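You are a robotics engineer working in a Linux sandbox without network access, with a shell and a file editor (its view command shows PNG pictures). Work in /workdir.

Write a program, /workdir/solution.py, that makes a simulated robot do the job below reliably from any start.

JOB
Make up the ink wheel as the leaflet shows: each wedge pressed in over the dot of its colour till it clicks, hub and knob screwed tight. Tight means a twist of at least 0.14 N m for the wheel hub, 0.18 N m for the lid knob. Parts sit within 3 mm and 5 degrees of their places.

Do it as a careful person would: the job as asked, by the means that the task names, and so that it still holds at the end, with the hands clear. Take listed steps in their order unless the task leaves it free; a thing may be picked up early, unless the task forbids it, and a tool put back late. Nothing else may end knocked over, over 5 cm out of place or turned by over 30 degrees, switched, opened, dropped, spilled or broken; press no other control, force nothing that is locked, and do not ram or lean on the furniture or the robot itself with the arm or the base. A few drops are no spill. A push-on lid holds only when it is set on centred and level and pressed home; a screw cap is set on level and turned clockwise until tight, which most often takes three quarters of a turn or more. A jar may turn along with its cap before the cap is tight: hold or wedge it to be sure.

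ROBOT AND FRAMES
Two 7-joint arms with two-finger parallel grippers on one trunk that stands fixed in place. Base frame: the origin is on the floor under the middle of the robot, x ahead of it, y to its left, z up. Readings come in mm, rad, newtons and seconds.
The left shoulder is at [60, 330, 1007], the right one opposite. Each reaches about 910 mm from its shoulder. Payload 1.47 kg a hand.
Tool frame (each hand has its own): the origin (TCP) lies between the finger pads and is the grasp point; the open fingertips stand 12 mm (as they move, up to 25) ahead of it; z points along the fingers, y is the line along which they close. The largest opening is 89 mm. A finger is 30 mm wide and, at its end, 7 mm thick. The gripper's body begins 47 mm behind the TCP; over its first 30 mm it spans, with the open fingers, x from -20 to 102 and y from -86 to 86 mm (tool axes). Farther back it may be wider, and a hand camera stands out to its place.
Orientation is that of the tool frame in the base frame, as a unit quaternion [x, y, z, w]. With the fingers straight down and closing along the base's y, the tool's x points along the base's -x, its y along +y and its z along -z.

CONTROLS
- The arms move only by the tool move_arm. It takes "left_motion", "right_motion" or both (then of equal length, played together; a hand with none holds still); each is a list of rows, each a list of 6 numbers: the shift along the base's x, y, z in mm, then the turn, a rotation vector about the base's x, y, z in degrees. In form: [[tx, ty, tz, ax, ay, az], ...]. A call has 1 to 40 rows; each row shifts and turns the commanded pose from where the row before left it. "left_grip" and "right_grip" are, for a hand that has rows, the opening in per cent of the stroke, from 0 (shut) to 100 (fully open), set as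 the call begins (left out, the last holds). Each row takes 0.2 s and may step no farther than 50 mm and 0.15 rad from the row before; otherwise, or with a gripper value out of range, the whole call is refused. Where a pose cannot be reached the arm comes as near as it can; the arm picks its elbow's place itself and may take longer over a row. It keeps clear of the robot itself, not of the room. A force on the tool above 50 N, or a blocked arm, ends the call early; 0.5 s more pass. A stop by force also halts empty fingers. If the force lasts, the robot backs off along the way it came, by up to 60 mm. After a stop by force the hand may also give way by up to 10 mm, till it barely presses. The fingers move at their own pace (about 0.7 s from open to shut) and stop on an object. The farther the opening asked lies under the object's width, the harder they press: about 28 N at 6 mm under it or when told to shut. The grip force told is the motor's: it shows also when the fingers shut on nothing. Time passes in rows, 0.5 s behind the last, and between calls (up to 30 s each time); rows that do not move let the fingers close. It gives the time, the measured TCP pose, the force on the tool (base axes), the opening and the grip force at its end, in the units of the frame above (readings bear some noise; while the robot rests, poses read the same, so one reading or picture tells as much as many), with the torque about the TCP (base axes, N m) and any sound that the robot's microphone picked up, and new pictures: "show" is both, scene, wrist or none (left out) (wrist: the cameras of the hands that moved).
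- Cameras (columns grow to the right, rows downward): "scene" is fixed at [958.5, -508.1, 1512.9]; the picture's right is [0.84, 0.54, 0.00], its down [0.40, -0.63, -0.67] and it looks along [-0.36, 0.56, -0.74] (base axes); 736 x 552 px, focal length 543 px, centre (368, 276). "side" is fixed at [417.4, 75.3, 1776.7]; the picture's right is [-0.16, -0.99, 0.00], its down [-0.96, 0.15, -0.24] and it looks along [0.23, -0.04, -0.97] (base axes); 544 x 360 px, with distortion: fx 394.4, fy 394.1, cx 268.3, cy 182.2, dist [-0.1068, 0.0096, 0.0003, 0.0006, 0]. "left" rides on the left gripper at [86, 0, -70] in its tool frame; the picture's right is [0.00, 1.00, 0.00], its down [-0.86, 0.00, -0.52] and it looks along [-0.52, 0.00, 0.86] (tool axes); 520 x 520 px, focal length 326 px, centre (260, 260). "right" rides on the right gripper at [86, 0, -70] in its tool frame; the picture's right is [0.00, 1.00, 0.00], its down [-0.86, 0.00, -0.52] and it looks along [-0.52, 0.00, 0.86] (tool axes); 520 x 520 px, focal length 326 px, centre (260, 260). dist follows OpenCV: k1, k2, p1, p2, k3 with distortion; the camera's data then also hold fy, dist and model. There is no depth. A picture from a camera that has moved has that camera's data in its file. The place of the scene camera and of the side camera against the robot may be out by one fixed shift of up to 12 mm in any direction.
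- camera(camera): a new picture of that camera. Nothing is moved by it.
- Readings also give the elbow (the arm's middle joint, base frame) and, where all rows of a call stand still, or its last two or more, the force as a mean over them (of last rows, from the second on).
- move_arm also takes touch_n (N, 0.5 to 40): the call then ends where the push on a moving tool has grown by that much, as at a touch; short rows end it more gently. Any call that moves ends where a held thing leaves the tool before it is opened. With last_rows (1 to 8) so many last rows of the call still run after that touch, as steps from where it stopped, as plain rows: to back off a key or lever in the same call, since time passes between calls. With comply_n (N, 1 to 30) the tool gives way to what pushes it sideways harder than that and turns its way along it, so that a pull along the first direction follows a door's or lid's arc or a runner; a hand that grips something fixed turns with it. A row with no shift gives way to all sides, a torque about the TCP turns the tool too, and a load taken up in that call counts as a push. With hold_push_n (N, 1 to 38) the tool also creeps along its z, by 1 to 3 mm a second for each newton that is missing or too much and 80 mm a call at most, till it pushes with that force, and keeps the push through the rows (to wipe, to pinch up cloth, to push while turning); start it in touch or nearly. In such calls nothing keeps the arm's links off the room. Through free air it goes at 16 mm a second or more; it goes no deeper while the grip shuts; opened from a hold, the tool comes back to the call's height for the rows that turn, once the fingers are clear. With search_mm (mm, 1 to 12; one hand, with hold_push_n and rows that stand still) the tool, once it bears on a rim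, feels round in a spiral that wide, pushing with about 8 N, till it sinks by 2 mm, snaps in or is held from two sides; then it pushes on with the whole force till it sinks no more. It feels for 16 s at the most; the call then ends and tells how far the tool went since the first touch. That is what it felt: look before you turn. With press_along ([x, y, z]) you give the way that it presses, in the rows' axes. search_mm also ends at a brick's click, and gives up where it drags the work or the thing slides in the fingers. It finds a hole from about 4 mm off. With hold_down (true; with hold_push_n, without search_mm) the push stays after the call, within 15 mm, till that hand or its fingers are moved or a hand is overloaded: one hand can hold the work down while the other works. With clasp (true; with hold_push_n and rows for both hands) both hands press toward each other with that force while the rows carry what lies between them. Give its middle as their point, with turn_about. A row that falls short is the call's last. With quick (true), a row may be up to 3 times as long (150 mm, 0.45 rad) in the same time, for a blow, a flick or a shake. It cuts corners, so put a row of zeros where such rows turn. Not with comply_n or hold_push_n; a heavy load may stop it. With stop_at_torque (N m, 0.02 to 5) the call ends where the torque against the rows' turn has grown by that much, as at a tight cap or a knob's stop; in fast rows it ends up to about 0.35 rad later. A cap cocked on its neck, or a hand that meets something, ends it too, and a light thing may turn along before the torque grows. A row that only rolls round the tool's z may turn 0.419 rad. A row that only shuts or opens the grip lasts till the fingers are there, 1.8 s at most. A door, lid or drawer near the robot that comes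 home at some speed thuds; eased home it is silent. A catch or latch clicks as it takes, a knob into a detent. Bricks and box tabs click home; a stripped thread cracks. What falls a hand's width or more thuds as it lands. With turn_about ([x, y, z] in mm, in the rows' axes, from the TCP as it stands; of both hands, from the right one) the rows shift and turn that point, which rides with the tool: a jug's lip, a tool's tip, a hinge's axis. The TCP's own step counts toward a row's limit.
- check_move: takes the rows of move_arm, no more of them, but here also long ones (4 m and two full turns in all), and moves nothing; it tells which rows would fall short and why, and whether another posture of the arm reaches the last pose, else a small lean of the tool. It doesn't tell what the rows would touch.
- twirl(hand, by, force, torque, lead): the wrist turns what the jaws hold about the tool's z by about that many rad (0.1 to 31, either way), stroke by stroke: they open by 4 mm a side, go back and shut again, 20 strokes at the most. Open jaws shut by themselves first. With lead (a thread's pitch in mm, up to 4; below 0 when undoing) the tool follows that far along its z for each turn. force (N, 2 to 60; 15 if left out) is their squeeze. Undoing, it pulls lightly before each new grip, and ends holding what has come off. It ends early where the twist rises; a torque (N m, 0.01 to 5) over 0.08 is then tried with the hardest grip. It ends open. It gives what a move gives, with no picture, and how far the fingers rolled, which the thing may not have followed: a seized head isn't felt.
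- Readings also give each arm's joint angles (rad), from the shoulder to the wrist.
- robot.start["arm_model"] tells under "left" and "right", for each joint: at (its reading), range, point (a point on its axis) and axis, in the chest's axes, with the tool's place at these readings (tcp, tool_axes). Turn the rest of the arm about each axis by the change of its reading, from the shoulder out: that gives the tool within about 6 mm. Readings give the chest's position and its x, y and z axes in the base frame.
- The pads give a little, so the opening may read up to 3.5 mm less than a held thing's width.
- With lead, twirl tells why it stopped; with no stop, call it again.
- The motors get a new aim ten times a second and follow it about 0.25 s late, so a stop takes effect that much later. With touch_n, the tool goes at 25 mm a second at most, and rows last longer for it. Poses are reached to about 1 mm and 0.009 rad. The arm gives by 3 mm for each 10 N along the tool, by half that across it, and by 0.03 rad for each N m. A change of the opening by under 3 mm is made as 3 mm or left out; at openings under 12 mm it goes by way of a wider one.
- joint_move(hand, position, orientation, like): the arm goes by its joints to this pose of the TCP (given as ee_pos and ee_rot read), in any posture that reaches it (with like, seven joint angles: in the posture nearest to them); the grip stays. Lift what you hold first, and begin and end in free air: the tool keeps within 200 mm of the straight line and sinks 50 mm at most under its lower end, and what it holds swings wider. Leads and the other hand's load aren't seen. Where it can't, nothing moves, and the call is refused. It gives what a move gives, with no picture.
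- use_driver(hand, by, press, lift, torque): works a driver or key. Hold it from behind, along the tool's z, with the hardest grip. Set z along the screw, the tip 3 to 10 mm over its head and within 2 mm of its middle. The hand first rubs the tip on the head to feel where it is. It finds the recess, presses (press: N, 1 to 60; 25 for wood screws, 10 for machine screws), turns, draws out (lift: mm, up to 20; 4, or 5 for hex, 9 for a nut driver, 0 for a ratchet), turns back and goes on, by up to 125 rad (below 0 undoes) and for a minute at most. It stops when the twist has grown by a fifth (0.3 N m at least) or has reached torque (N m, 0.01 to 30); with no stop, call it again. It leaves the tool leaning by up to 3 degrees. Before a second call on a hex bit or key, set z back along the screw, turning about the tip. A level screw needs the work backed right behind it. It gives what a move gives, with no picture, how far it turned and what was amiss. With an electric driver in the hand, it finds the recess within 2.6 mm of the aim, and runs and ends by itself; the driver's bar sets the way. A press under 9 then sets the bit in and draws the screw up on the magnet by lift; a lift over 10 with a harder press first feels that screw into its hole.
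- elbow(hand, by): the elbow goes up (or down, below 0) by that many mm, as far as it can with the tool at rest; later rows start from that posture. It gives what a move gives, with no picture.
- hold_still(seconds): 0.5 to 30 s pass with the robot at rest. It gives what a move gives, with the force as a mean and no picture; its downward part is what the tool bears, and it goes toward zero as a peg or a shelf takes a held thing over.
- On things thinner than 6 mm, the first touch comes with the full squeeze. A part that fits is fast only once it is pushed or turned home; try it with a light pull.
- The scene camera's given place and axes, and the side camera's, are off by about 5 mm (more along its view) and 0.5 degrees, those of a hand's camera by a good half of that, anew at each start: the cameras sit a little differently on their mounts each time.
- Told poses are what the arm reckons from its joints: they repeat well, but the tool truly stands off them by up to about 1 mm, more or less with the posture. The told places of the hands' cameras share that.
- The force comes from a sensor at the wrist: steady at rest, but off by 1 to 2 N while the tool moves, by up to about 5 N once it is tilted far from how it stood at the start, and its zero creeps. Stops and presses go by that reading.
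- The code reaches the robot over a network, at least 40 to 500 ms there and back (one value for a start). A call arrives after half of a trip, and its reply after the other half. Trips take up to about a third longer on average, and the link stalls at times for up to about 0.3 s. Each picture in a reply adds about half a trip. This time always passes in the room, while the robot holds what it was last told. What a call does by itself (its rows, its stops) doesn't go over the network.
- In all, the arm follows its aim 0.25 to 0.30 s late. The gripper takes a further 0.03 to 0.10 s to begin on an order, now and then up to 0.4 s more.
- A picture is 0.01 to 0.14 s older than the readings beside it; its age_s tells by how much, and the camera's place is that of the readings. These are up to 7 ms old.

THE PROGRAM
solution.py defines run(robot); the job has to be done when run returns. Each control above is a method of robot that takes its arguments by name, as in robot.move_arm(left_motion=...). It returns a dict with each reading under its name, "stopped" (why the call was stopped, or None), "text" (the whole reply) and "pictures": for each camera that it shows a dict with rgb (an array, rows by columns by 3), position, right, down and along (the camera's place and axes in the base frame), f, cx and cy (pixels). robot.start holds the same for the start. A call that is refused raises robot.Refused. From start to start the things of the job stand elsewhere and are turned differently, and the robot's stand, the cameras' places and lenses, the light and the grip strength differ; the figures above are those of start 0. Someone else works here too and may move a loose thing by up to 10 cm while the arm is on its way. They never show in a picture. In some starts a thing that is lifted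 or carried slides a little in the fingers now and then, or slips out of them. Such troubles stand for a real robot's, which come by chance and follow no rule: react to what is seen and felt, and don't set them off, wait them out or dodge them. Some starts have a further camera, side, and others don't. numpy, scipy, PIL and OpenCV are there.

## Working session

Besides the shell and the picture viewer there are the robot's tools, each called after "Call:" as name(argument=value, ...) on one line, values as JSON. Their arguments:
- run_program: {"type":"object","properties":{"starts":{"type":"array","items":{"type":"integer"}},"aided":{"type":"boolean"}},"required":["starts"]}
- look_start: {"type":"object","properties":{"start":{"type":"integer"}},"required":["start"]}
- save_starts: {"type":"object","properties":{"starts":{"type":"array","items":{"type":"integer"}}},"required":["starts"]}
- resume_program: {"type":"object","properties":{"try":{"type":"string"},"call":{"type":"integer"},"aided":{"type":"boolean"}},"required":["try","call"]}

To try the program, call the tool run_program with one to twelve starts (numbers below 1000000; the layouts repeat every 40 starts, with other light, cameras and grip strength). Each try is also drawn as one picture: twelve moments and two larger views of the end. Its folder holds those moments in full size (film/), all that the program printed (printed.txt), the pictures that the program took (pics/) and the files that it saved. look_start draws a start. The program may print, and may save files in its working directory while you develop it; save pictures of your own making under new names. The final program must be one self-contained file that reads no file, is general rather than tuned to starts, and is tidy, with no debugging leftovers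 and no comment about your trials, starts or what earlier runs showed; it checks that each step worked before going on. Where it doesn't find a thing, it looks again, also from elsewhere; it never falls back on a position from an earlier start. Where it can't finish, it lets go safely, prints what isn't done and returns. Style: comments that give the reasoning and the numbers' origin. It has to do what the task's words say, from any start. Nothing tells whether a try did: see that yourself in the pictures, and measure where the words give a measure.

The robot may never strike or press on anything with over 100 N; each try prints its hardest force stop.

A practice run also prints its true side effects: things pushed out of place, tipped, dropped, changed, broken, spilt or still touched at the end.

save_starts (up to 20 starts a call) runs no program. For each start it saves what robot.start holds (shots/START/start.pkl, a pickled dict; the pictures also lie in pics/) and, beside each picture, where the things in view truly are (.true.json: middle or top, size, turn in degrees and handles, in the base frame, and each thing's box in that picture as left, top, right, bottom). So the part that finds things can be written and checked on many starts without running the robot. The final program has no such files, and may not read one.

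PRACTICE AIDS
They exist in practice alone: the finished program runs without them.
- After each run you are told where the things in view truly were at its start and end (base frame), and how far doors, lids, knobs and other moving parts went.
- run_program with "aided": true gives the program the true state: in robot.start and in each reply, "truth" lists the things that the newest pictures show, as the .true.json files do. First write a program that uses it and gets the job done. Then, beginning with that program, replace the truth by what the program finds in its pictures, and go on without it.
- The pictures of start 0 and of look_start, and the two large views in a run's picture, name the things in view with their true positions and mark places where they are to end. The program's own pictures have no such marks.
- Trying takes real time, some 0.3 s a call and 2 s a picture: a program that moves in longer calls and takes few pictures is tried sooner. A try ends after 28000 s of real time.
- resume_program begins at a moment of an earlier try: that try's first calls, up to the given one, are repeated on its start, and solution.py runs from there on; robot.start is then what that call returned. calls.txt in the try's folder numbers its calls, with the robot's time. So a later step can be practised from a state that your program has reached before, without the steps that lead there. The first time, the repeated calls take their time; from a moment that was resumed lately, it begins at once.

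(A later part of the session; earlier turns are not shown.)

```bash
cd /workdir && ls && wc -l src/*.py && cat runs/015_start6/notes.txt | head -300
```

```text
base0.py
build.py
cal_r1.npy
chk1.py
dev.py
exp
m1.py
m2.py
m3.py
mont.py
ortho.py
pics
runs
shots
show1.py
solution.py
src
start0
t1.py
t2.py
t3.py
t4.py
t5.py
t6.py
t7.py
truth.py
v
vis0.py
   59 src/a_geom.py
  124 src/b_shapes.py
  234 src/c_vision.py
   48 src/d_parts.py
  159 src/e_hand.py
  515 src/f_job.py
 1139 total
0 t15 fell short right [ 600. -270. 1000.] [-0.9  1.8  1.2] 190.48 186.34
1 t28 stock []
2 t34 holder [636.67  -7.73 749.33 175.71] 0.72 9
3 t41 holder [636.91  -8.25 749.64 175.67] 0.84 9
4 t47 holder [636.86  -8.39 749.89 175.64] 0.82 9
5 t52 holder [636.97  -8.25 749.15 175.66] 0.82 9
6 t59 holder [637.1   -8.42 749.48 175.62] 0.83 8
6 t59 holder [636.96  -8.22 750.09 175.53] 0.84 9
6 t59 holder [636.89  -8.38 750.02 175.52] 0.83 9
6 t59 holder [636.92  -8.33 749.97 175.5 ] 0.83 9
6 t59 holder [637.04  -8.39 749.91 175.48] 0.82 8
6 t59 mount right [-0.83  0.88 -0.27  0.18  0.2   0.24] [0.15 0.17 0.18]
6 t59 fell short right [ 400. -400. 1000.] [-2.1  1.2 -0.4] 286.83 168.37
6 t59 fell short left [663.12   6.44 870.  ] [-1.02  1.26  1.8 ] 30.55 57.83
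7 t75 holder [636.3  -10.03 749.   175.38] 0.85 6
8 t82 holder [640.89  -6.65 749.06 175.39] 0.85 8
9 t85 holder [640.77  -6.81 748.72 175.38] 0.83 9
10 t91 holder [635.7   -4.48 749.14 175.36] 0.85 8
10 t91 holder [637.61  -7.08 750.03 175.37] 0.85 6
10 t91 holder [637.68  -6.98 750.01 175.38] 0.85 8
10 t91 holder [637.56  -7.17 749.81 175.36] 0.83 9
10 t91 holder [637.63  -7.08 750.15 175.34] 0.85 8
10 t91 mount left [1.74 2.85 0.48 0.03 0.04 0.04] [0.12 0.19 0.34]
12 t104 inspect yellow wedge 0.56 [548.92 193.83 754.23  -3.55] 0.70 0.55 0.55
12 t104 off [-1.71 -0.25  0.1 ]
12 t104 off [ 0.19 -1.05 -1.1 ]
12 t104 pinch yellow wedge 38.00 [-0.15  0.02  1.1   0.01]
14 t125 in hand yellow wedge [-0.    0.04 -0.29] 2.84 0.53
15 t131 in hand yellow wedge [ 0.   -0.54 -0.45] 0.70 0.55
15 t131 holder [637.66  -7.21 750.06 175.34] 0.79 7
15 t131 released at [-0.05 -0.2   4.8 ]
15 t131 top at 2.20
15 t131 press 22 [ 0.8  -0.18  0.7 ] ['heard: snap']
17 t171 inspect orange wedge 0.77 [646.01 276.4  754.    -8.42] 0.91 0.71 0.71
17 t171 off [-1.33 -0.21 -0.5 ]
17 t171 pinch orange wedge 38.00 [-0.47  0.2   1.    0.04]
19 t188 in hand orange wedge [ 0.    0.2  -0.31] 2.88 0.50
20 t195 in hand orange wedge [-0.   -0.35 -0.59] 3.70 0.34
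20 t195 holder [638.91  -7.34 749.96 175.33] 0.73 5
20 t195 fell short left [608.07  22.62 809.3 ] [-0.87  0.08 -1.8 ] 94.26 254.60
20 t195 released at [ 0.53 -0.52 10.6 ]
20 t195 top at 2.00
20 t195 press 22 [ 1.53 -0.61  1.  ] ['heard: snap']
22 t232 inspect red wedge 0.79 [567.39 320.53 755.28 -13.26] 3.34 0.57 0.57
22 t232 off [ 1.04 -0.15  0.2 ]
22 t232 pinch red wedge 38.00 [ 0.33 -0.14  0.2   0.24]
24 t253 in hand red wedge [0.   0.63 0.11] 2.84 0.49
25 t261 in hand red wedge [ 0.   -0.55  0.89] 3.68 0.49
25 t261 holder [641.89  -9.02 750.05 175.45] 0.83 5
25 t261 off [-0.09  1.41 -0.9 ]
25 t261 released at [ 0.21 -0.29  9.9 ]
25 t261 top at 1.70
25 t261 press 22 [ 1.36 -0.57  0.8 ] ['heard: snap']
26 t299 holder [642.53 -11.77 749.78 174.66] 0.71 9
27 t324 holder [641.34  -5.89 749.82 -51.38] 0.72 9
29 t343 inspect blue wedge 0.70 [558.4  256.83 754.02 176.52] 1.14 0.74 0.74
29 t343 off [-0.98  1.46 -0.1 ]
29 t343 pinch blue wedge 38.00 [0.39 0.4  1.1  0.36]
31 t363 in hand blue wedge [-0.    0.27 -0.46] 3.95 0.61
32 t369 in hand blue wedge [ 0.    2.29 -1.56] 3.91 0.39
32 t369 holder [641.68  -4.75 749.96 -51.6 ] 0.66 4
32 t369 released at [0.47 0.04 1.7 ]
32 t369 top at 1.70
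32 t369 press 22 [ 1.79 -0.64  0.5 ] ['heard: snap']
34 t406 inspect teal wedge 0.77 [627.98 153.65 754.62  -8.46] 0.81 0.58 0.57
34 t406 fell short left [627.99 153.61 818.  ] [ 1.81 -0.91  0.3 ] 126.84 98.77
34 t406 pinch teal wedge 38.00 [-0.34  0.34  0.6  -0.29]
36 t422 in hand teal wedge [-0.   -0.62 -0.1 ] 2.40 0.44
37 t430 in hand teal wedge [ 0.   -0.83 -1.07] 0.35 0.46
37 t430 holder [643.73  -5.85 749.82 -51.8 ] 0.61 5
37 t430 off [-1.17  0.49 -0.6 ]
37 t430 released at [-0.37 -0.11 10.4 ]
37 t430 top at 6.60
37 t430 PRINT teal wedge: it did not drop into its pocket; trying again
39 t462 inspect teal wedge 0.42 [609.75  14.85 760.86 149.17] 4.02 0.49 0.40
39 t462 rearrange teal wedge [627.99 153.61 755.  ] (59.13876397042187, array([-2.71, -1.91, -0.  ])) 63.94
39 t462 pinch teal wedge 38.00 [-0.52 -0.68 -0.48 -0.25]
41 t475 in hand teal wedge [ 0.   -0.21 -1.24] 4.93 0.46
43 t505 inspect teal wedge 0.67 [ 628.14  155.93  754.28 -110.55] 3.20 0.60 0.60
43 t505 off [0.52 0.72 0.3 ]
43 t505 pinch teal wedge 38.00 [-0.45  0.46  1.   -0.03]
45 t524 in hand teal wedge [0.   1.21 0.56] 0.21 0.45
46 t530 in hand teal wedge [-0.    0.25 -0.28] 3.65 0.47
46 t530 holder [641.86  -3.49 749.89 -50.28] 0.69 4
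46 t530 released at [ 0.19 -0.21 10.6 ]
46 t530 top at 1.80
46 t530 press 22 [ 0.25 -0.41  0.6 ] ['heard: snap']
48 t566 inspect green wedge 0.63 [664.13 398.79 753.51 -13.59] 0.15 0.55 0.55
48 t566 off [ 0.82 -1.39  0.4 ]
48 t566 pinch green wedge 38.00 [ 0.5  -0.1   0.5  -0.06]
50 t585 in hand green wedge [-0.   -0.51 -0.57] 0.01 0.55
51 t593 in hand green wedge [ 0.   -2.2   0.22] 3.05 0.49
51 t593 holder [643.36  -4.41 750.23 -50.02] 0.66 6
51 t593 off [-0.02  0.86 -0.7 ]
51 t593 off [ 0.68 -0.34 -0.7 ]
51 t593 released at [-0.22 -0.04 10.1 ]
51 t593 top at 6.50
51 t593 PRINT green wedge: it did not drop into its pocket; trying again
53 t630 inspect green wedge 0.62 [ 603.4   -12.67  762.   -169.09] 1.63 0.48 0.38
53 t630 rearrange green wedge [664.08 398.89 755.  ] (-79.0793336514708, array([ 1.59, -0.35,  0.  ])) 21.77
53 t630 fell short left [603.19 -13.66 820.68] [-0.79 -1.74  0.62] 76.35 313.23
53 t630 pinch green wedge 38.00 [-0.21  0.49 -1.12 -0.11]
55 t646 in hand green wedge [-0.    0.72 -4.  ] 0.21 0.38
55 t646 fell short left [664.02 399.26 820.82] [-1.42  1.44 -0.42] 113.37 93.46
57 t674 inspect green wedge 0.57 [662.43 400.42 753.76   8.83] 0.67 0.65 0.65
57 t674 pinch green wedge 38.00 [-0.61 -0.4   0.9   0.2 ]
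59 t687 in hand green wedge [-0.    0.71  0.07] 2.57 0.48
60 t696 in hand green wedge [ 0.   -1.09  0.31] 2.92 0.58
60 t696 holder [641.96  -5.39 750.07 -50.04] 0.63 6
60 t696 off [-1.43 -0.43 -0.2 ]
60 t696 released at [ 0.17 -0.03 10.7 ]
60 t696 top at 1.80
60 t696 press 22 [ 0.1  -0.63  0.6 ] ['heard: snap']
62 t735 inspect brown wedge 0.66 [637.07 214.78 754.43 176.49] 1.16 0.69 0.69
62 t735 off [-0.06 -1.16 -0.6 ]
62 t735 pinch brown wedge 38.00 [0.05 0.14 0.8  0.05]
64 t752 in hand brown wedge [-0.    0.49 -0.37] 3.90 0.53
64 t752 fell short left [684.29 -12.94 818.9 ] [-6.79 38.64 -1.2 ] 9.83 108.73
65 t762 in hand brown wedge [ 0.    1.92 -0.52] 0.22 0.51
65 t762 holder [644.14  -7.   750.62 -50.06] 0.60 6
65 t762 fell short left [686.47 -14.56 809.5 ] [-9.27 39.36  8.1 ] 7.95 108.74
65 t762 fell short left [686.47 -14.56 803.5 ] [-7.77 39.66 13.  ] 8.38 138.50
65 t762 off [-7.77 39.66 13.  ]
65 t762 fell short left [686.47 -14.56 809.5 ] [-8.27 38.66  6.9 ] 7.95 108.74
65 t762 fell short left [686.47 -14.56 803.5 ] [-6.57 39.26 11.6 ] 10.70 137.93
65 t762 off [-6.57 39.26 11.6 ]
65 t762 fell short left [686.47 -14.56 809.5 ] [-6.57 39.26  5.6 ] 7.95 108.74
65 t762 fell short left [686.47 -14.56 803.5 ] [-3.17 38.06  8.2 ] 10.71 138.43
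65 t762 off [-3.17 38.06  8.2 ]
65 t762 released at [-3.57 36.96  8.6 ]
65 t762 fell short left [683.3  23.5 815.1] [-0.1 -0.2 -5.2] 32.92 137.27
65 t762 fell short left [692.38 -15.56 814.2 ] [-9.18 37.86 -3.9 ] 7.17 139.74
65 t762 top at 8.50
65 t762 PRINT brown wedge: it did not drop into its pocket; trying again
65 t762 fell short left [683.2  22.3 850. ] [ -0.5   1.2 -22.9] 28.49 137.37
65 t762 fell short left [699.88  28.81 845.  ] [-15.28  -3.91 -16.8 ] 11.92 86.40
66 t812 fell short left [661.76 -13.73 845.  ] [ 20.14  36.43 -16.  ] 26.00 273.72
67 t817 inspect brown wedge 0.46 [682.8   24.19 760.29  21.  ] 4.13 0.60 0.60
67 t817 rearrange brown wedge [636.86 214.76 755.  ] (111.04283184440922, array([ 2.46, -3.31,  0.  ])) 31.13
67 t817 fell short left [680.74  22.65 820.29] [0.86 2.15 0.41] 37.34 137.38
67 t817 fell short left [680.74  22.65 818.9 ] [0.86 2.25 1.9 ] 37.42 138.03
67 t817 pinch brown wedge 38.00 [-0.04  0.08  0.79  0.08]
69 t834 in hand brown wedge [ 0.   -0.39  1.22] 1.58 0.46
71 t858 inspect brown wedge 0.66 [636.58 213.4  754.14 -10.35] 0.71 0.63 0.63
71 t858 off [-0.95 -1.04 -0.7 ]
71 t858 pinch brown wedge 38.00 [-0.45 -0.47  0.9   0.25]
73 t880 in hand brown wedge [ 0.   -0.05  0.05] 3.30 0.51
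73 t880 fell short left [686.53 -14.17 818.8 ] [-9.23 39.17 -0.8 ] 7.29 108.71
74 t887 in hand brown wedge [-0.    0.55 -0.17] 3.49 0.45
74 t887 holder [644.14  -6.83 750.48 -50.26] 0.62 9
74 t887 fell short left [686.51 -14.14 809.4 ] [-9.21 39.04  8.5 ] 8.12 108.52
74 t887 fell short left [686.51 -14.14 803.4 ] [-7.31 37.94 12.  ] 9.02 108.22
74 t887 off [-7.31 37.94 12.  ]
74 t887 fell short left [686.51 -14.14 809.4 ] [-7.51 37.04  6.1 ] 8.12 108.52
74 t887 fell short left [686.51 -14.14 803.4 ] [-6.41 37.74 12.1 ] 11.26 108.63
74 t887 off [-6.41 37.74 12.1 ]
74 t887 fell short left [686.51 -14.14 809.4 ] [-6.91 36.64  5.4 ] 8.12 108.52
74 t887 fell short left [686.51 -14.14 803.4 ] [-5.71 37.34 11.2 ] 11.65 109.12
74 t887 off [-5.71 37.34 11.2 ]
74 t887 released at [-5.71 37.24  8.1 ]
74 t887 fell short left [692.35 -15.55 814.2 ] [-11.95  37.75   0.5 ] 5.07 109.56
74 t887 top at 8.30
74 t887 PRINT brown wedge: it did not drop into its pocket; trying again
74 t887 fell short left [680.4  22.2 850. ] [  0.4   1.2 -20.2] 28.83 107.30
74 t887 fell short left [699.88  28.83 845.  ] [-18.68  -3.73 -14.  ] 11.92 86.40
75 t932 fell short left [662.5  -17.34 845.  ] [ 18.1   40.04 -12.8 ] 23.59 273.71
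76 t936 inspect brown wedge 0.50 [681.96  21.77 762.32  -9.06] 1.56 0.56 0.56
76 t936 rearrange brown wedge [636.55 213.34 755.  ] (80.93478782676985, array([-1.39, -0.7 , -0.  ])) 27.71
76 t936 pinch brown wedge 38.00 [-0.65  0.24  0.69  0.02]
78 t950 in hand brown wedge [ 0.    0.46 -1.36] 4.58 0.42
79 t968 fell short left [646.08 260.4  845.  ] [ 0.72  2.1  -0.2 ] 127.65 85.63
80 t977 inspect brown wedge 0.59 [637.66 215.35 753.88 130.38] 1.86 0.61 0.61
80 t977 pinch brown wedge 38.00 [0.27 0.43 0.4  0.31]
82 t994 in hand brown wedge [-0.    0.92 -0.78] 4.06 0.40
82 t994 fell short left [686.42 -14.64 819.3 ] [-8.92 39.84 -0.8 ] 7.12 108.55
83 t1003 in hand brown wedge [-0.    2.06 -1.16] 2.59 0.53
83 t1003 holder [644.48  -7.06 750.47 -50.37] 0.57 7
83 t1003 fell short left [686.75 -14.96 809.9 ] [-9.25 40.16  8.6 ] 7.48 108.45
83 t1003 fell short left [686.75 -14.96 803.9 ] [-7.45 38.86 12.4 ] 9.08 131.41
83 t1003 off [-7.45 38.86 12.4 ]
83 t1003 fell short left [686.75 -14.96 809.9 ] [-7.45 38.86  6.4 ] 7.48 108.45
83 t1003 fell short left [686.75 -14.96 803.9 ] [-5.85 39.26 11.9 ] 9.07 131.89
83 t1003 off [-5.85 39.26 11.9 ]
83 t1003 fell short left [686.75 -14.96 809.9 ] [-5.85 39.16  5.9 ] 7.48 108.45
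83 t1003 fell short left [686.75 -14.96 803.9 ] [-3.55 30.56  3.  ] 11.13 132.47
83 t1003 off [-3.55 30.56  3.  ]
83 t1003 released at [-4.15 30.56  8.7 ]
83 t1003 fell short left [692.68 -15.88 814.2 ] [-9.58 31.98  1.2 ] 11.45 134.28
83 t1003 top at 8.60
83 t1003 PRINT brown wedge: it did not drop into its pocket; trying again
83 t1003 fell short left [683.1  16.1 850. ] [  0.8   2.5 -16.3] 30.67 132.35
83 t1003 fell short left [699.83  28.7  845.  ] [-15.13  -7.7  -10.4 ] 11.92 86.40
84 t1057 fell short left [662.45 -23.02 845.  ] [21.95 42.92 -9.8 ] 20.80 273.69
85 t1062 inspect brown wedge 0.39 [684.12  15.64 760.61  13.55] 8.23 0.56 0.56
85 t1062 rearrange brown wedge [637.52 215.55 755.  ] (103.59668141943006, array([ 2.39, -6.27,  0.  ])) 38.45
85 t1062 pinch brown wedge 38.30 [0.21 0.48 0.17 0.09]
87 t1077 in hand brown wedge [-0.    0.91  0.65] 2.19 0.36
89 t1102 inspect brown wedge 0.68 [638.43 216.57 754.29  79.94] 1.15 0.60 0.60
89 t1102 pinch brown wedge 38.00 [-0.97  0.14  0.5   0.14]
91 t1118 in hand brown wedge [-0.    1.33 -1.99] 1.20 0.37
91 t1118 fell short left [686.98 -13.7  819.2 ] [-9.48 38.4  -0.8 ] 7.09 108.35
92 t1126 in hand brown wedge [-0.    0.96 -0.74] 2.45 0.49
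92 t1126 holder [644.43  -7.41 750.55 -50.6 ] 0.54 7
92 t1126 fell short left [686.9  -14.23 809.8 ] [-9.4  38.93  8.6 ] 7.71 108.16
92 t1126 fell short left [686.9  -14.23 803.8 ] [-8.   38.63 13.  ] 9.37 123.22
92 t1126 off [-8.   38.63 13.  ]
92 t1126 fell short left [686.9  -14.23 809.8 ] [-8.   38.63  6.9 ] 7.71 108.16
92 t1126 fell short left [686.9  -14.23 803.8 ] [-5.8  38.03 11.7 ] 9.24 123.22
92 t1126 off [-5.8  38.03 11.7 ]
92 t1126 fell short left [686.9  -14.23 809.8 ] [-5.8  38.03  5.7 ] 7.71 108.16
92 t1126 fell short left [686.9  -14.23 803.8 ] [-3.8  29.93  3.4 ] 11.56 123.71
92 t1126 off [-3.8  29.93  3.4 ]
92 t1126 released at [-4.7  28.73  8.4 ]
92 t1126 fell short left [683.1  15.7 815.2] [ 1.2  1.4 -6. ] 34.48 123.25
92 t1126 fell short left [692.59 -16.43 814.2 ] [-8.69 32.73 -4.9 ] 11.35 125.76
92 t1126 top at 8.50
92 t1126 PRINT brown wedge: it did not drop into its pocket; trying again
92 t1126 fell short left [683.9  16.3 850. ] [ -0.1   1.1 -23.7] 30.14 123.74
92 t1126 fell short left [699.61  28.24 845.  ] [-15.11  -8.64 -17.3 ] 11.91 86.40
93 t1180 fell short left [663.94 -26.56 845.  ] [ 20.46  45.26 -16.2 ] 17.76 273.68
94 t1184 inspect brown wedge 0.54 [684.98  12.3  759.42   5.53] 4.20 0.59 0.59
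94 t1184 rearrange brown wedge [638.28 216.47 755.  ] (95.4898772584819, array([-0.73, -4.14, -0.  ])) 34.64
94 t1184 pinch brown wedge 38.30 [ 0.6   0.56  0.   -0.26]
96 t1198 in hand brown wedge [0.   0.42 0.97] 7.31 0.35
98 t1224 inspect brown wedge 0.60 [636.91 220.33 753.88 169.97] 1.29 0.64 0.64
98 t1224 fell short left [636.74 220.46 818.  ] [-1.74  1.44 -0.2 ] 134.49 270.65
98 t1224 pinch brown wedge 38.00 [ 0.23 -0.08  0.8   0.04]
100 t1244 in hand brown wedge [-0.    0.61 -0.49] 3.21 0.45
100 t1244 fell short left [686.63 -15.66 818.9 ] [-8.53 40.66 -1.1 ] 6.48 108.27
101 t1253 in hand brown wedge [ 0.    2.4  -0.44] 0.28 0.52
101 t1253 holder [644.91  -7.86 750.46 -51.32] 0.63 7
101 t1253 fell short left [687.   -16.64 809.5 ] [-8.9  41.64  8.2 ] 6.48 107.61
101 t1253 fell short left [687.   -16.64 803.5 ] [-7.2  41.64 12.1 ] 7.86 138.72
101 t1253 off [-7.2  41.64 12.1 ]
101 t1253 fell short left [687.   -16.64 809.5 ] [-7.3  41.64  6.  ] 6.48 107.61
101 t1253 fell short left [687.   -16.64 803.5 ] [-3.5  38.64  7.8 ] 9.91 139.29
101 t1253 off [-3.5  38.64  7.8 ]
101 t1253 fell short left [687.   -16.64 809.5 ] [-3.6  38.64  1.8 ] 6.48 107.61
101 t1253 fell short left [687.   -16.64 803.5 ] [-2.8  38.24  7.7 ] 12.76 140.21
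101 t1253 off [-2.8  38.24  7.7 ]
101 t1253 released at [-2.8  38.74  8.5 ]
101 t1253 fell short left [692.95 -17.47 814.2 ] [-8.55 39.17  0.7 ] 6.37 140.04
101 t1253 top at 8.60
101 t1253 PRINT brown wedge: it did not drop into its pocket; trying again
101 t1253 fell short left [684.4  21.7 850. ] [  0.2   1.9 -17.1] 27.82 138.03
101 t1253 fell short left [684.6  23.6 870. ] [ -0.3   1.1 -24.6] 26.76 137.89
102 t1310 holder [644.37  -8.84 750.03 -51.32] 0.57 8
102 t1310 fell short right [644.91  -7.86 787.38] [-1.01  2.16 -0.88] 56.45 119.39
103 t1340 holder [643.33  -2.42 750.03  69.99] 0.51 9
105 t1359 inspect brown wedge 0.15 [716.51 -49.2  751.35 143.23] 3.69 0.20 0.17
106 t1364 lead brown wedge 0.30 [623.34  77.26 762.42 -71.3 ]
106 t1364 lead brown wedge 0.26 [637.62  82.61 756.63 -84.47]
107 t1368 lead brown wedge 0.32 [638.69 102.69 757.3   82.07]
107 t1368 fell short left [622.24  60.8  845.  ] [1.26 1.7  0.  ] 94.91 274.14
109 t1382 inspect brown wedge 0.27 [ 644.49  101.05  755.96 -168.55] 3.34 0.27 0.17
109 t1382 lead brown wedge 0.26 [ 592.68   74.25  753.12 -152.63]
110 t1387 lead brown wedge 0.36 [504.8  394.25 758.66 101.68]
111 t1393 fell short left [509.22 334.56 845.  ] [ 1.98 -0.46  1.1 ] 266.02 275.75
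112 t1401 inspect brown wedge 0.21 [ 502.48  378.07  742.68 -118.22] 6.35 0.35 0.25
112 t1401 lead brown wedge 0.32 [486.14 316.14 751.11  -8.39]
114 t1411 inspect brown wedge 0.27 [482.32 326.01 758.23  -7.77] 4.35 0.32 0.27
114 t1411 fell short left [ 600.   30. 1000.] [-1.9 -1.   0. ] 115.19 209.05
115 t1418 lead brown wedge 0.32 [ 679.9    77.51  759.01 -113.45]
117 t1430 inspect brown wedge 0.19 [644.69  92.42 754.24  81.51] 11.33 0.27 0.20
117 t1430 lead brown wedge 0.32 [584.25  61.81 749.86 -47.48]
119 t1441 inspect brown wedge 0.67 [597.51  16.02 760.17 141.56] 4.70 0.61 0.61
119 t1441 rearrange brown wedge [636.74 220.46 755.  ] (-128.46757772076026, array([3.37, 3.28, 0.  ])) 70.28
119 t1441 pinch brown wedge 38.00 [ 0.12  0.3   1.13 -0.31]
121 t1454 in hand brown wedge [-0.   -0.46  2.06] 3.27 0.43
122 t1473 fell short left [629.67 177.27 845.  ] [ 1.93 -0.87 -0.2 ] 128.05 274.37
123 t1482 inspect brown wedge 0.61 [637.83 221.23 753.6   -9.42] 0.38 0.65 0.65
123 t1482 off [ 0.61 -1.21 -1.  ]
123 t1482 pinch brown wedge 38.00 [ 0.34 -0.47  1.5  -0.07]
125 t1503 in hand brown wedge [-0.   -0.51  0.05] 0.03 0.49
126 t1510 in hand brown wedge [-0.    0.36 -2.14] 3.75 0.37
126 t1510 holder [643.97  -1.35 749.87  69.87] 0.55 6
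126 t1510 released at [ 0.02 -0.11 10.8 ]
126 t1510 top at 2.00
126 t1510 press 22 [ 0.89 -0.03  0.8 ] ['heard: snap']
128 t1547 inspect pink wedge 0.74 [550.18 396.89 754.09  90.1 ] 2.76 0.70 0.70
128 t1547 pinch pink wedge 38.00 [-1.03 -0.31  1.4  -0.17]
130 t1562 in hand pink wedge [-0.   -0.06  0.18] 3.01 0.43
131 t1570 in hand pink wedge [-0.   -0.35 -0.69] 2.92 0.45
131 t1570 holder [645.71  -2.19 750.23  69.79] 0.54 4
131 t1570 released at [ 0.53 -0.02 10.8 ]
131 t1570 top at 1.90
131 t1570 press 22 [ 2.74 -0.97  0.6 ] ['heard: snap']
131 t1570 fell short left [603.36  22.47 814.2 ] [ 2.94 -1.47 -0.5 ] 97.81 269.29
133 t1607 inspect purple wedge 0.69 [655.31 337.67 753.75 166.5 ] 1.24 0.72 0.72
133 t1607 off [-0.59  0.84  0.5 ]
133 t1607 pinch purple wedge 38.00 [-0.25 -0.46  0.2   0.03]
135 t1624 in hand purple wedge [ 0.   -0.78 -0.08] 3.46 0.52
136 t1631 in hand purple wedge [-0.   -1.1  -3.59] 3.11 0.58
136 t1631 holder [649.29  -4.24 750.18  69.41] 0.53 4
136 t1631 released at [-0.23  0.32  9.8 ]
136 t1631 top at 1.80
136 t1631 press 22 [ 0.55 -0.65  0.8 ] ['heard: snap']
138 t1673 inspect wheel hub 0.63 [ 627.62 -180.44  754.18   -0.  ] 0.04 0.65 0.65
138 t1673 fell short right [ 627.63 -180.45  839.09] [ 1.17 -0.85 -1.49] 131.75 90.00
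138 t1673 off [ 1.17 -0.85 -1.49]
```

```bash
cd /workdir && cat src/a_geom.py src/b_shapes.py src/d_parts.py src/e_hand.py
```

```text
import cv2
import numpy as np
from scipy.optimize import least_squares, linear_sum_assignment
from scipy.spatial.transform import Rotation

TABLE = 750.0
TRAY = 755.0
OPEN = 88.9
SPARE = 8.0


def heading(angle):
    """The level unit vector(s) at this many degrees from +x."""
    a = np.radians(angle)
    return np.stack([np.cos(a), np.sin(a), 0 * a], -1)


def bearing(v):
    return float(np.degrees(np.arctan2(v[1], v[0])))


def wrap(angle):
    return (angle + 180) % 360 - 180


def frame(place=(0, 0, 0), yaw=0.0, turn=None):
    """A pose as a 4 x 4 matrix, from a place and either a yaw or a Rotation."""
    pose = np.eye(4)
    pose[:3, :3] = (Rotation.from_euler("z", yaw, degrees=True) if turn is None else turn).as_matrix()
    pose[:3, 3] = place
    return pose


def carry(pose, points):
    return np.asarray(points, float) @ pose[:3, :3].T + pose[:3, 3]


def nudged(pose, step):
    """The pose after a shift (mm) and a turn (degrees) about its own axes."""
    return pose @ frame(step[:3], turn=Rotation.from_rotvec(step[3:], degrees=True))


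def apart(a, b):
    """The level distance between two places."""
    return float(np.hypot(a[0] - b[0], a[1] - b[1]))


def above(place, z):
    return np.array([place[0], place[1], z], float)


def tilt_of(pose):
    return float(np.degrees(np.arccos(np.clip(pose[2, 2], -1, 1))))



def tip_length(gap):
    """How far the fingertips stand ahead of the TCP; measured by touching the table."""
    return float(np.interp(gap, [0, 24, 38, 46, 60, OPEN], [24.6, 25.7, 24.7, 23.8, 21.4, 12.6]))
# Sizes in mm, measured in close pictures. Heights count from a part's own foot.
POCKET_R = 43.0     # a seated wedge's middle, from the holder's axis
POCKET_Z = 4.6      # the pockets' floor
DOT_R = 47.0
STUD_TOP = 18.6
WEDGE_TOP = 20.0
WEDGE_WIDTH = 38.0  # across its two parallel faces


def circle(radius, centre=(0, 0), sides=24):
    return centre + radius * heading(np.arange(sides) * 360 / sides)[:, :2]


def trapezium(inset=0.0):
    """A wedge's outline; x points to its broad end and its flanks slope by 20 degrees."""
    x = WEDGE_WIDTH / 2 - inset
    narrow, broad = 14.0 - inset / np.cos(np.radians(20)) + np.tan(np.radians(20)) * np.array([-x, x])
    return np.array([[-x, -narrow], [x, -broad], [x, broad], [-x, narrow]])


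class Shape:
    """A part as the cameras see it: points along its edges, and convex solids that hide edges."""

    def __init__(self, points=(), tangents=(), solids=()):
        self.points = np.reshape(points, (-1, 3))
        self.tangents = np.reshape(tangents, (-1, 3))
        self.solids = list(solids)

    def __add__(self, other):
        return Shape(np.r_[self.points, other.points], np.r_[self.tangents, other.tangents],
                     self.solids + other.solids)

    def at(self, pose):
        return Shape(carry(pose, self.points), self.tangents @ pose[:3, :3].T,
                     [planes @ np.linalg.inv(pose) for planes in self.solids])

    def hides(self, points, eye):
        """Which of the lines of sight from these points to the eye pass through a solid."""
        hidden = np.zeros(len(points), bool)
        for planes in self.solids:
            height = points @ planes[:, :3].T + planes[:, 3]
            slope = (eye - points) @ planes[:, :3].T
            crossing = -height / np.where(np.abs(slope) < 1e-9, 1e-9, slope)
            enters = np.where(slope < 0, crossing, 0).max(1).clip(0)
            hidden |= enters < np.where(slope >= 0, crossing, 1).min(1)
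        return hidden


def line(a, b, spacing=2.5):
    a, b = np.array(a, float), np.array(b, float)
    length = np.linalg.norm(b - a)
    count = max(1, int(length / spacing))
    share = (np.arange(count)[:, None] + 1) / (count + 1)
    return Shape(a + share * (b - a), np.tile((b - a) / length, (count, 1)))


def polygon(outline, z):
    return sum((line([*a, z], [*b, z]) for a, b in zip(outline, np.roll(outline, -1, 0))), Shape())


def ring(radius, z, centre=(0, 0), count=24):
    angles = np.arange(count) * 360 / count
    return Shape([*centre, z] + radius * heading(angles), heading(angles + 90))


def solid(outline, low, high):
    """An upright prism, 0.15 mm undersize so that it doesn't hide the edges on its near side."""
    outline = np.array(outline, float)
    normals = (np.roll(outline, -1, 0) - outline)[:, ::-1] * [1, -1]
    normals /= np.linalg.norm(normals, axis=1, keepdims=True)
    planes = np.c_[normals, np.zeros(len(outline)), -(normals * outline).sum(1)]
    return Shape(solids=[np.r_[planes, [[0, 0, 1, -high], [0, 0, -1, low]]] + [0, 0, 0, 0.15]])


def box(x, y, z):
    (a, b), (c, d) = sorted(x), sorted(y)
    return solid([[a, c], [b, c], [b, d], [a, d]], *z)


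def drum(radius, low, high, count=36):
    return ring(radius, high, count=count) + solid(circle(radius), low, high)


def pocket(index):
    """Where the wedge of this index sits, in the holder's frame: red is on x, the rest clockwise."""
    return frame(POCKET_R * heading(-40.0 * index) + [0, 0, POCKET_Z], -40.0 * index)


def wedge_shape():
    body, cap = trapezium(0.15), trapezium(0.6)
    return (polygon(cap, 19.5) + polygon(body, 16.8) + polygon(body, 0.4)
            + solid(body, 0.4, 16.8) + solid(cap, 16, 19.5))


def holder_shape(filled=()):
    shape = ring(70, 12.2, count=72) + drum(3, 8, STUD_TOP, 12)
    shape += solid(circle(25, sides=9), 0, 8.3).at(frame(yaw=20))
    for index in range(9):
        sector = (line([62.4, -21, 12.2], [62.4, 21, 12.2], 4) + line([23.5, -7, 8.3], [23.5, 7, 8.3])
                  + ring(9.5, 4.6, (DOT_R, 0), 18) + ring(11, 4.6, (DOT_R, 0), 18)
                  + box((62.4, 66), (-23, 23), (0, 12.2)))
        divider = box((25, 66), (-1.1, 1.1), (0, 10.3))
        for y in (-1.1, 1.1):
            divider += line([27, y, 10.3], [64, y, 10.3], 4)
        shape += (sector + divider.at(frame(yaw=20))).at(frame(yaw=-40 * index))
    return sum((WEDGE.at(pocket(index)) for index in filled), shape)


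def fingers_shape(gap):
    """The fingers and their links in the tool's frame, as far as they stand in the camera's way."""
    shape, tip = Shape(), tip_length(gap)
    for side in (1, -1):
        inner = side * (gap / 2 - 0.5)
        shape += box((-10, 10), (inner, inner + side * 9), (0, tip + 1))
        shape += box((-16, 16), (inner, inner + side * 16), (-50, tip - 6))
        shape += box((-20, 20), (inner, inner + side * 45), (-50, tip - 35))
    return shape


WEDGE = wedge_shape()
HUB = (drum(22.5, 0.6, 14.5) + ring(22.5, 0.6, count=36) + drum(11.05, 14, 27.6, 24)
       + ring(2, 52.5, count=8) + solid(circle(3), 27, 51))
LID = drum(14.7, 23, 35) + ring(14.7, 23) + ring(3.75, 35, count=16) + ring(72, 20, count=36)
KNOB = drum(13.6, 0, 14.3) + ring(13.6, 0, count=36)
# Tones of the inks in the order of their dots, clockwise; measured on wedges in daylight and shade.
INKS = {"red": (2.09, -0.19, -1.35), "orange": (1.27, -1.56, -1.2), "yellow": (0.35, -2.36, -0.95),
        "green": (-1.2, -1.18, -1.35), "teal": (-1.71, 0.02, -1.2), "blue": (-0.66, 1.24, -1.25),
        "purple": (0.7, 1.33, -1.25), "pink": (1.03, 0.35, -0.8), "brown": (0.62, -0.48, -1.45)}
LEAFLET = ("yellow", "orange", "red", "blue", "teal", "green", "brown", "pink", "purple")
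WHITE, BLACK = (0.05, -0.1, -0.7), (-0.05, 0.0, -1.8)


class Part:
    """A loose part. It is pinched along its x, width apart, with the fingertips at height tip."""

    def __init__(self, name, shape, colour, face, radius, top, width, tip, index=None):
        self.name, self.shape, self.colour, self.face = name, shape, np.array(colour), face.points
        self.radius, self.top, self.width, self.tip, self.index = radius, top, width, tip, index
        self.round = index is None
        self.upright = [frame(yaw=yaw) for yaw in ([0] if self.round else range(0, 360, 8))]
        self.place = None  # where it was last seen
        self.home = None   # a flat, free place within reach to put it down on

    def cover(self, view, pose):
        """The share of the part's face that has its colour, were it at this pose."""
        points = carry(pose, self.face)
        near = np.linalg.norm(tone(view.sample(view.project(points))) - self.colour, axis=1) < 0.65
        return float(np.mean(near & view.shows(points)))

    def sightings(self, view, around, radius, count):
        """Likely places of the part in a view, as (score, pose), the best first."""
        z = TRAY + self.face[:, 2].mean()
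        places = [above(place, TRAY) for place in patches(view, self.colour, around, radius, z, count)]
        if self.round:
            # White on the grey trays is a poor patch, but a circle is quickly matched everywhere.
            places += [pose[:3, 3] for pose in spot(view, self.shape, above(around, TRAY), radius, self.upright, count)]
        found = []
        for place in places:
            pose = spot(view, self.shape, place, 18, self.upright)[0]
            pose, agreement = fit([view], self.shape, pose, {0: 2, 1: 2, 2: 6} if self.round else {0: 2, 1: 2, 5: 5, 2: 6})
            found.append((agreement * self.cover(view, pose) ** 2, pose))
        return sorted(found, key=lambda sighting: -sighting[0])


def all_parts():
    face = polygon(trapezium(3), 19) + polygon(trapezium(8), 19)
    parts = {name: Part(f"{name} wedge", WEDGE, colour, face, 28, WEDGE_TOP, WEDGE_WIDTH, 11, index)
             for index, (name, colour) in enumerate(INKS.items())}
    parts["hub"] = Part("wheel hub", HUB, WHITE, ring(18, 16) + ring(7, 27), 23, 52.5, 21.6, 19.5)
    parts["lid"] = Part("lid", LID, WHITE, ring(11, 35) + ring(7, 35), 72, 35, 29.6, 25)
    parts["knob"] = Part("lid knob", KNOB, BLACK, ring(10, 14) + ring(7, 10), 14, 18, 27.3, 6)
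    return parts
DOWN = Rotation.from_quat([0, 1, 0, 0])
STILL = [0.0] * 6


class Setback(Exception):
    """A try at a step went wrong; the step looks again and starts over."""


class Stuck(Exception):
    """The job can't go on."""


def attitude(yaw, lean=(0, 0, 0)):
    """Fingers down with the camera looking toward yaw, then leant by a rotation vector."""
    return Rotation.from_rotvec(lean, degrees=True) * Rotation.from_euler("z", yaw, degrees=True) * DOWN


def yaw_and_lean(pose):
    """The inverse of attitude, for a pose of the tool."""
    axis = np.cross([0, 0, -1], pose[:3, 2])
    lean = (180 - tilt_of(pose)) * axis / max(np.linalg.norm(axis), 1e-9)
    return bearing(Rotation.from_rotvec(-lean, degrees=True).apply(-pose[:3, 0])), lean


class Hand:
    """One arm. Rows add to the commanded pose, so that pose (aim, yaw, lean) is kept here."""

    def __init__(self, robot, side):
        self.robot, self.side = robot, side
        self.sign = 1 if side == "left" else -1
        self.shoulder = np.add(robot.start["chest position"], robot.start["arm_model"][side]["point"][0])
        self.reply = robot.start
        self.mount = np.zeros(6)
        self.load = None
        self.yaw = self.yaw_at(self.place, np.degrees(self.read("joint angles")[6]) + 180)
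        self.resync()

    def read(self, name):
        return self.reply[f"{self.side}_{name}"]

    @property
    def place(self):
        return np.array(self.read("ee_pos"), float)

    @property
    def pose(self):
        return frame(self.place, turn=Rotation.from_quat(self.read("ee_rot")))

    @property
    def gap(self):
        return self.read("finger_gap")

    def resync(self):
        self.aim = self.place
        yaw, self.lean = yaw_and_lean(self.pose)
        self.yaw += wrap(yaw - self.yaw)

    def azimuth(self, place):
        return bearing(np.asarray(place)[:2] - self.shoulder[:2])

    def roll(self, place, yaw):
        """About where the last joint stands: 180 with the camera on the far side, 0 and 360 at its ends."""
        return (self.sign * (yaw - self.azimuth(place))) % 360

    def yaw_at(self, place, roll):
        return self.azimuth(place) + self.sign * roll

    def outward(self, place, angle):
        """The lean that points the fingers away from the shoulder."""
        return angle * heading(self.azimuth(place) - 90)

    def slack(self, place, lean=(0, 0, 0)):
        """How many mm of reach are left. By the arm's model its wrist lies 247 mm behind the TCP
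        and 76 mm off the tool's axis, and gets 649 mm from the shoulder."""
        along = Rotation.from_rotvec(lean, degrees=True).apply([0, 0, -1])
        v = np.asarray(place) - 247 * along - self.shoulder
        ahead = v @ along
        return 649 - np.hypot(ahead, np.linalg.norm(v - ahead * along) - 76)

    def lean_for(self, place):
        """The least lean that reaches a place."""
        leans = [self.outward(place, angle) for angle in range(41)]
        return next((lean for lean in leans if self.slack(place, lean) >= SPARE), leans[-1])

    def play(self, rows, gap=None, **options):
        if gap is not None:
            options[self.side + "_grip"] = float(np.clip(100 * gap / OPEN, 0, 100))
        self.reply = self.robot.move_arm(**{self.side + "_motion": rows}, **options)
        stopped = self.reply["stopped"] or ""
        if "left the tool" in stopped:
            self.resync()
            raise Setback("it slipped out of the fingers")
        return bool(stopped)

    def move(self, place=None, yaw=None, lean=None, gap=None, pace=40.0):
        """Go straight through free air, by pace mm a row; the wrist turns the way that it can."""
        place = self.aim if place is None else np.array(place, float)
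        lean = self.lean if lean is None else np.array(lean, float)
        yaw = self.yaw if yaw is None else self.yaw_at(place, self.roll(place, yaw))
        swing = abs(yaw - self.yaw) + np.linalg.norm(lean - self.lean)
        count = int(max(1, np.ceil(np.linalg.norm(place - self.aim) / pace), np.ceil(swing / 8)))
        turns = [attitude(self.yaw + s * (yaw - self.yaw), self.lean + s * (lean - self.lean))
                 for s in np.linspace(0, 1, count + 1)]
        rows = [np.r_[(place - self.aim) / count, (b * a.inv()).as_rotvec(degrees=True)].tolist()
                for a, b in zip(turns, turns[1:])]
        start = self.yaw
        for first in range(0, count, 40):
            self.yaw = start + (yaw - start) * min(first + 20, (first + count) / 2) / count
            if self.play(rows[first:first + 40], gap):
                self.resync()
                raise Setback("the hand met something on its way")
        self.aim, self.yaw, self.lean = place, yaw, lean
        if np.linalg.norm(self.place - place) > 2:
            self.play([STILL] * 3)
        if np.linalg.norm(self.place - place) > 2:
            note("fell short", self.side, place, self.place - place, self.slack(place, lean), self.roll(place, yaw))
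            self.resync()

    def home_in(self, place, yaw, lean=(0, 0, 0)):
        """Come down to a place exactly: the arm keeps to its line best in slow descents."""
        for _ in range(3):
            self.move(place + [0, 0, 6], yaw, lean)
            self.move(place, pace=1)
            if apart(self.place, place) < 0.7:
                return
            note("off", self.place - place)
            self.aim[:2] = self.place[:2]

    def touch(self, z, force, step=0.8):
        """Sink toward height z till the push has grown by force; tells whether it did."""
        while self.aim[2] > z + 0.01:
            count = int(min(40, np.ceil((self.aim[2] - z) / step)))
            drop = min(step, (self.aim[2] - z) / count)
            if self.play([[0, 0, -drop, 0, 0, 0]] * count, touch_n=force):
                self.aim = above(self.aim, self.place[2])
                return True
            self.aim = self.aim - [0, 0, count * drop]
        return False

    def grip(self, gap):
        self.play([STILL], gap)

    def twist(self, angle, step, push, torque):
        """Turn clockwise while pushing down, till the torque has grown by that much; tells whether it did."""
        count = int(np.ceil(abs(angle) / step))
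        stopped = self.play([STILL] * 4 + [[0, 0, 0, 0, 0, -angle / count]] * count, hold_push_n=push, stop_at_torque=torque)
        start = self.yaw
        self.yaw -= angle / 2
        self.yaw += wrap(yaw_and_lean(self.pose)[0] - self.yaw)
        note("twist", angle, "by", start - self.yaw, self.place, "F", self.read("contact_force"), "T", self.read("torque")[2], stopped, self.gap, said(self.reply))
        # Take the push off before the fingers open; the arm gives by 0.3 mm a newton.
        self.play([[0, 0, 0.3 * max(0, self.read("contact_force")[2] - 1), 0, 0, 0], STILL])
        note("  eased", self.place, self.read("contact_force"), self.read("torque")[2])
        return stopped

    def look(self):
        self.play([STILL], show="wrist")
        note(self)
        return View(self.reply["pictures"][self.side], self.pose, self.gap, self.mount)
```

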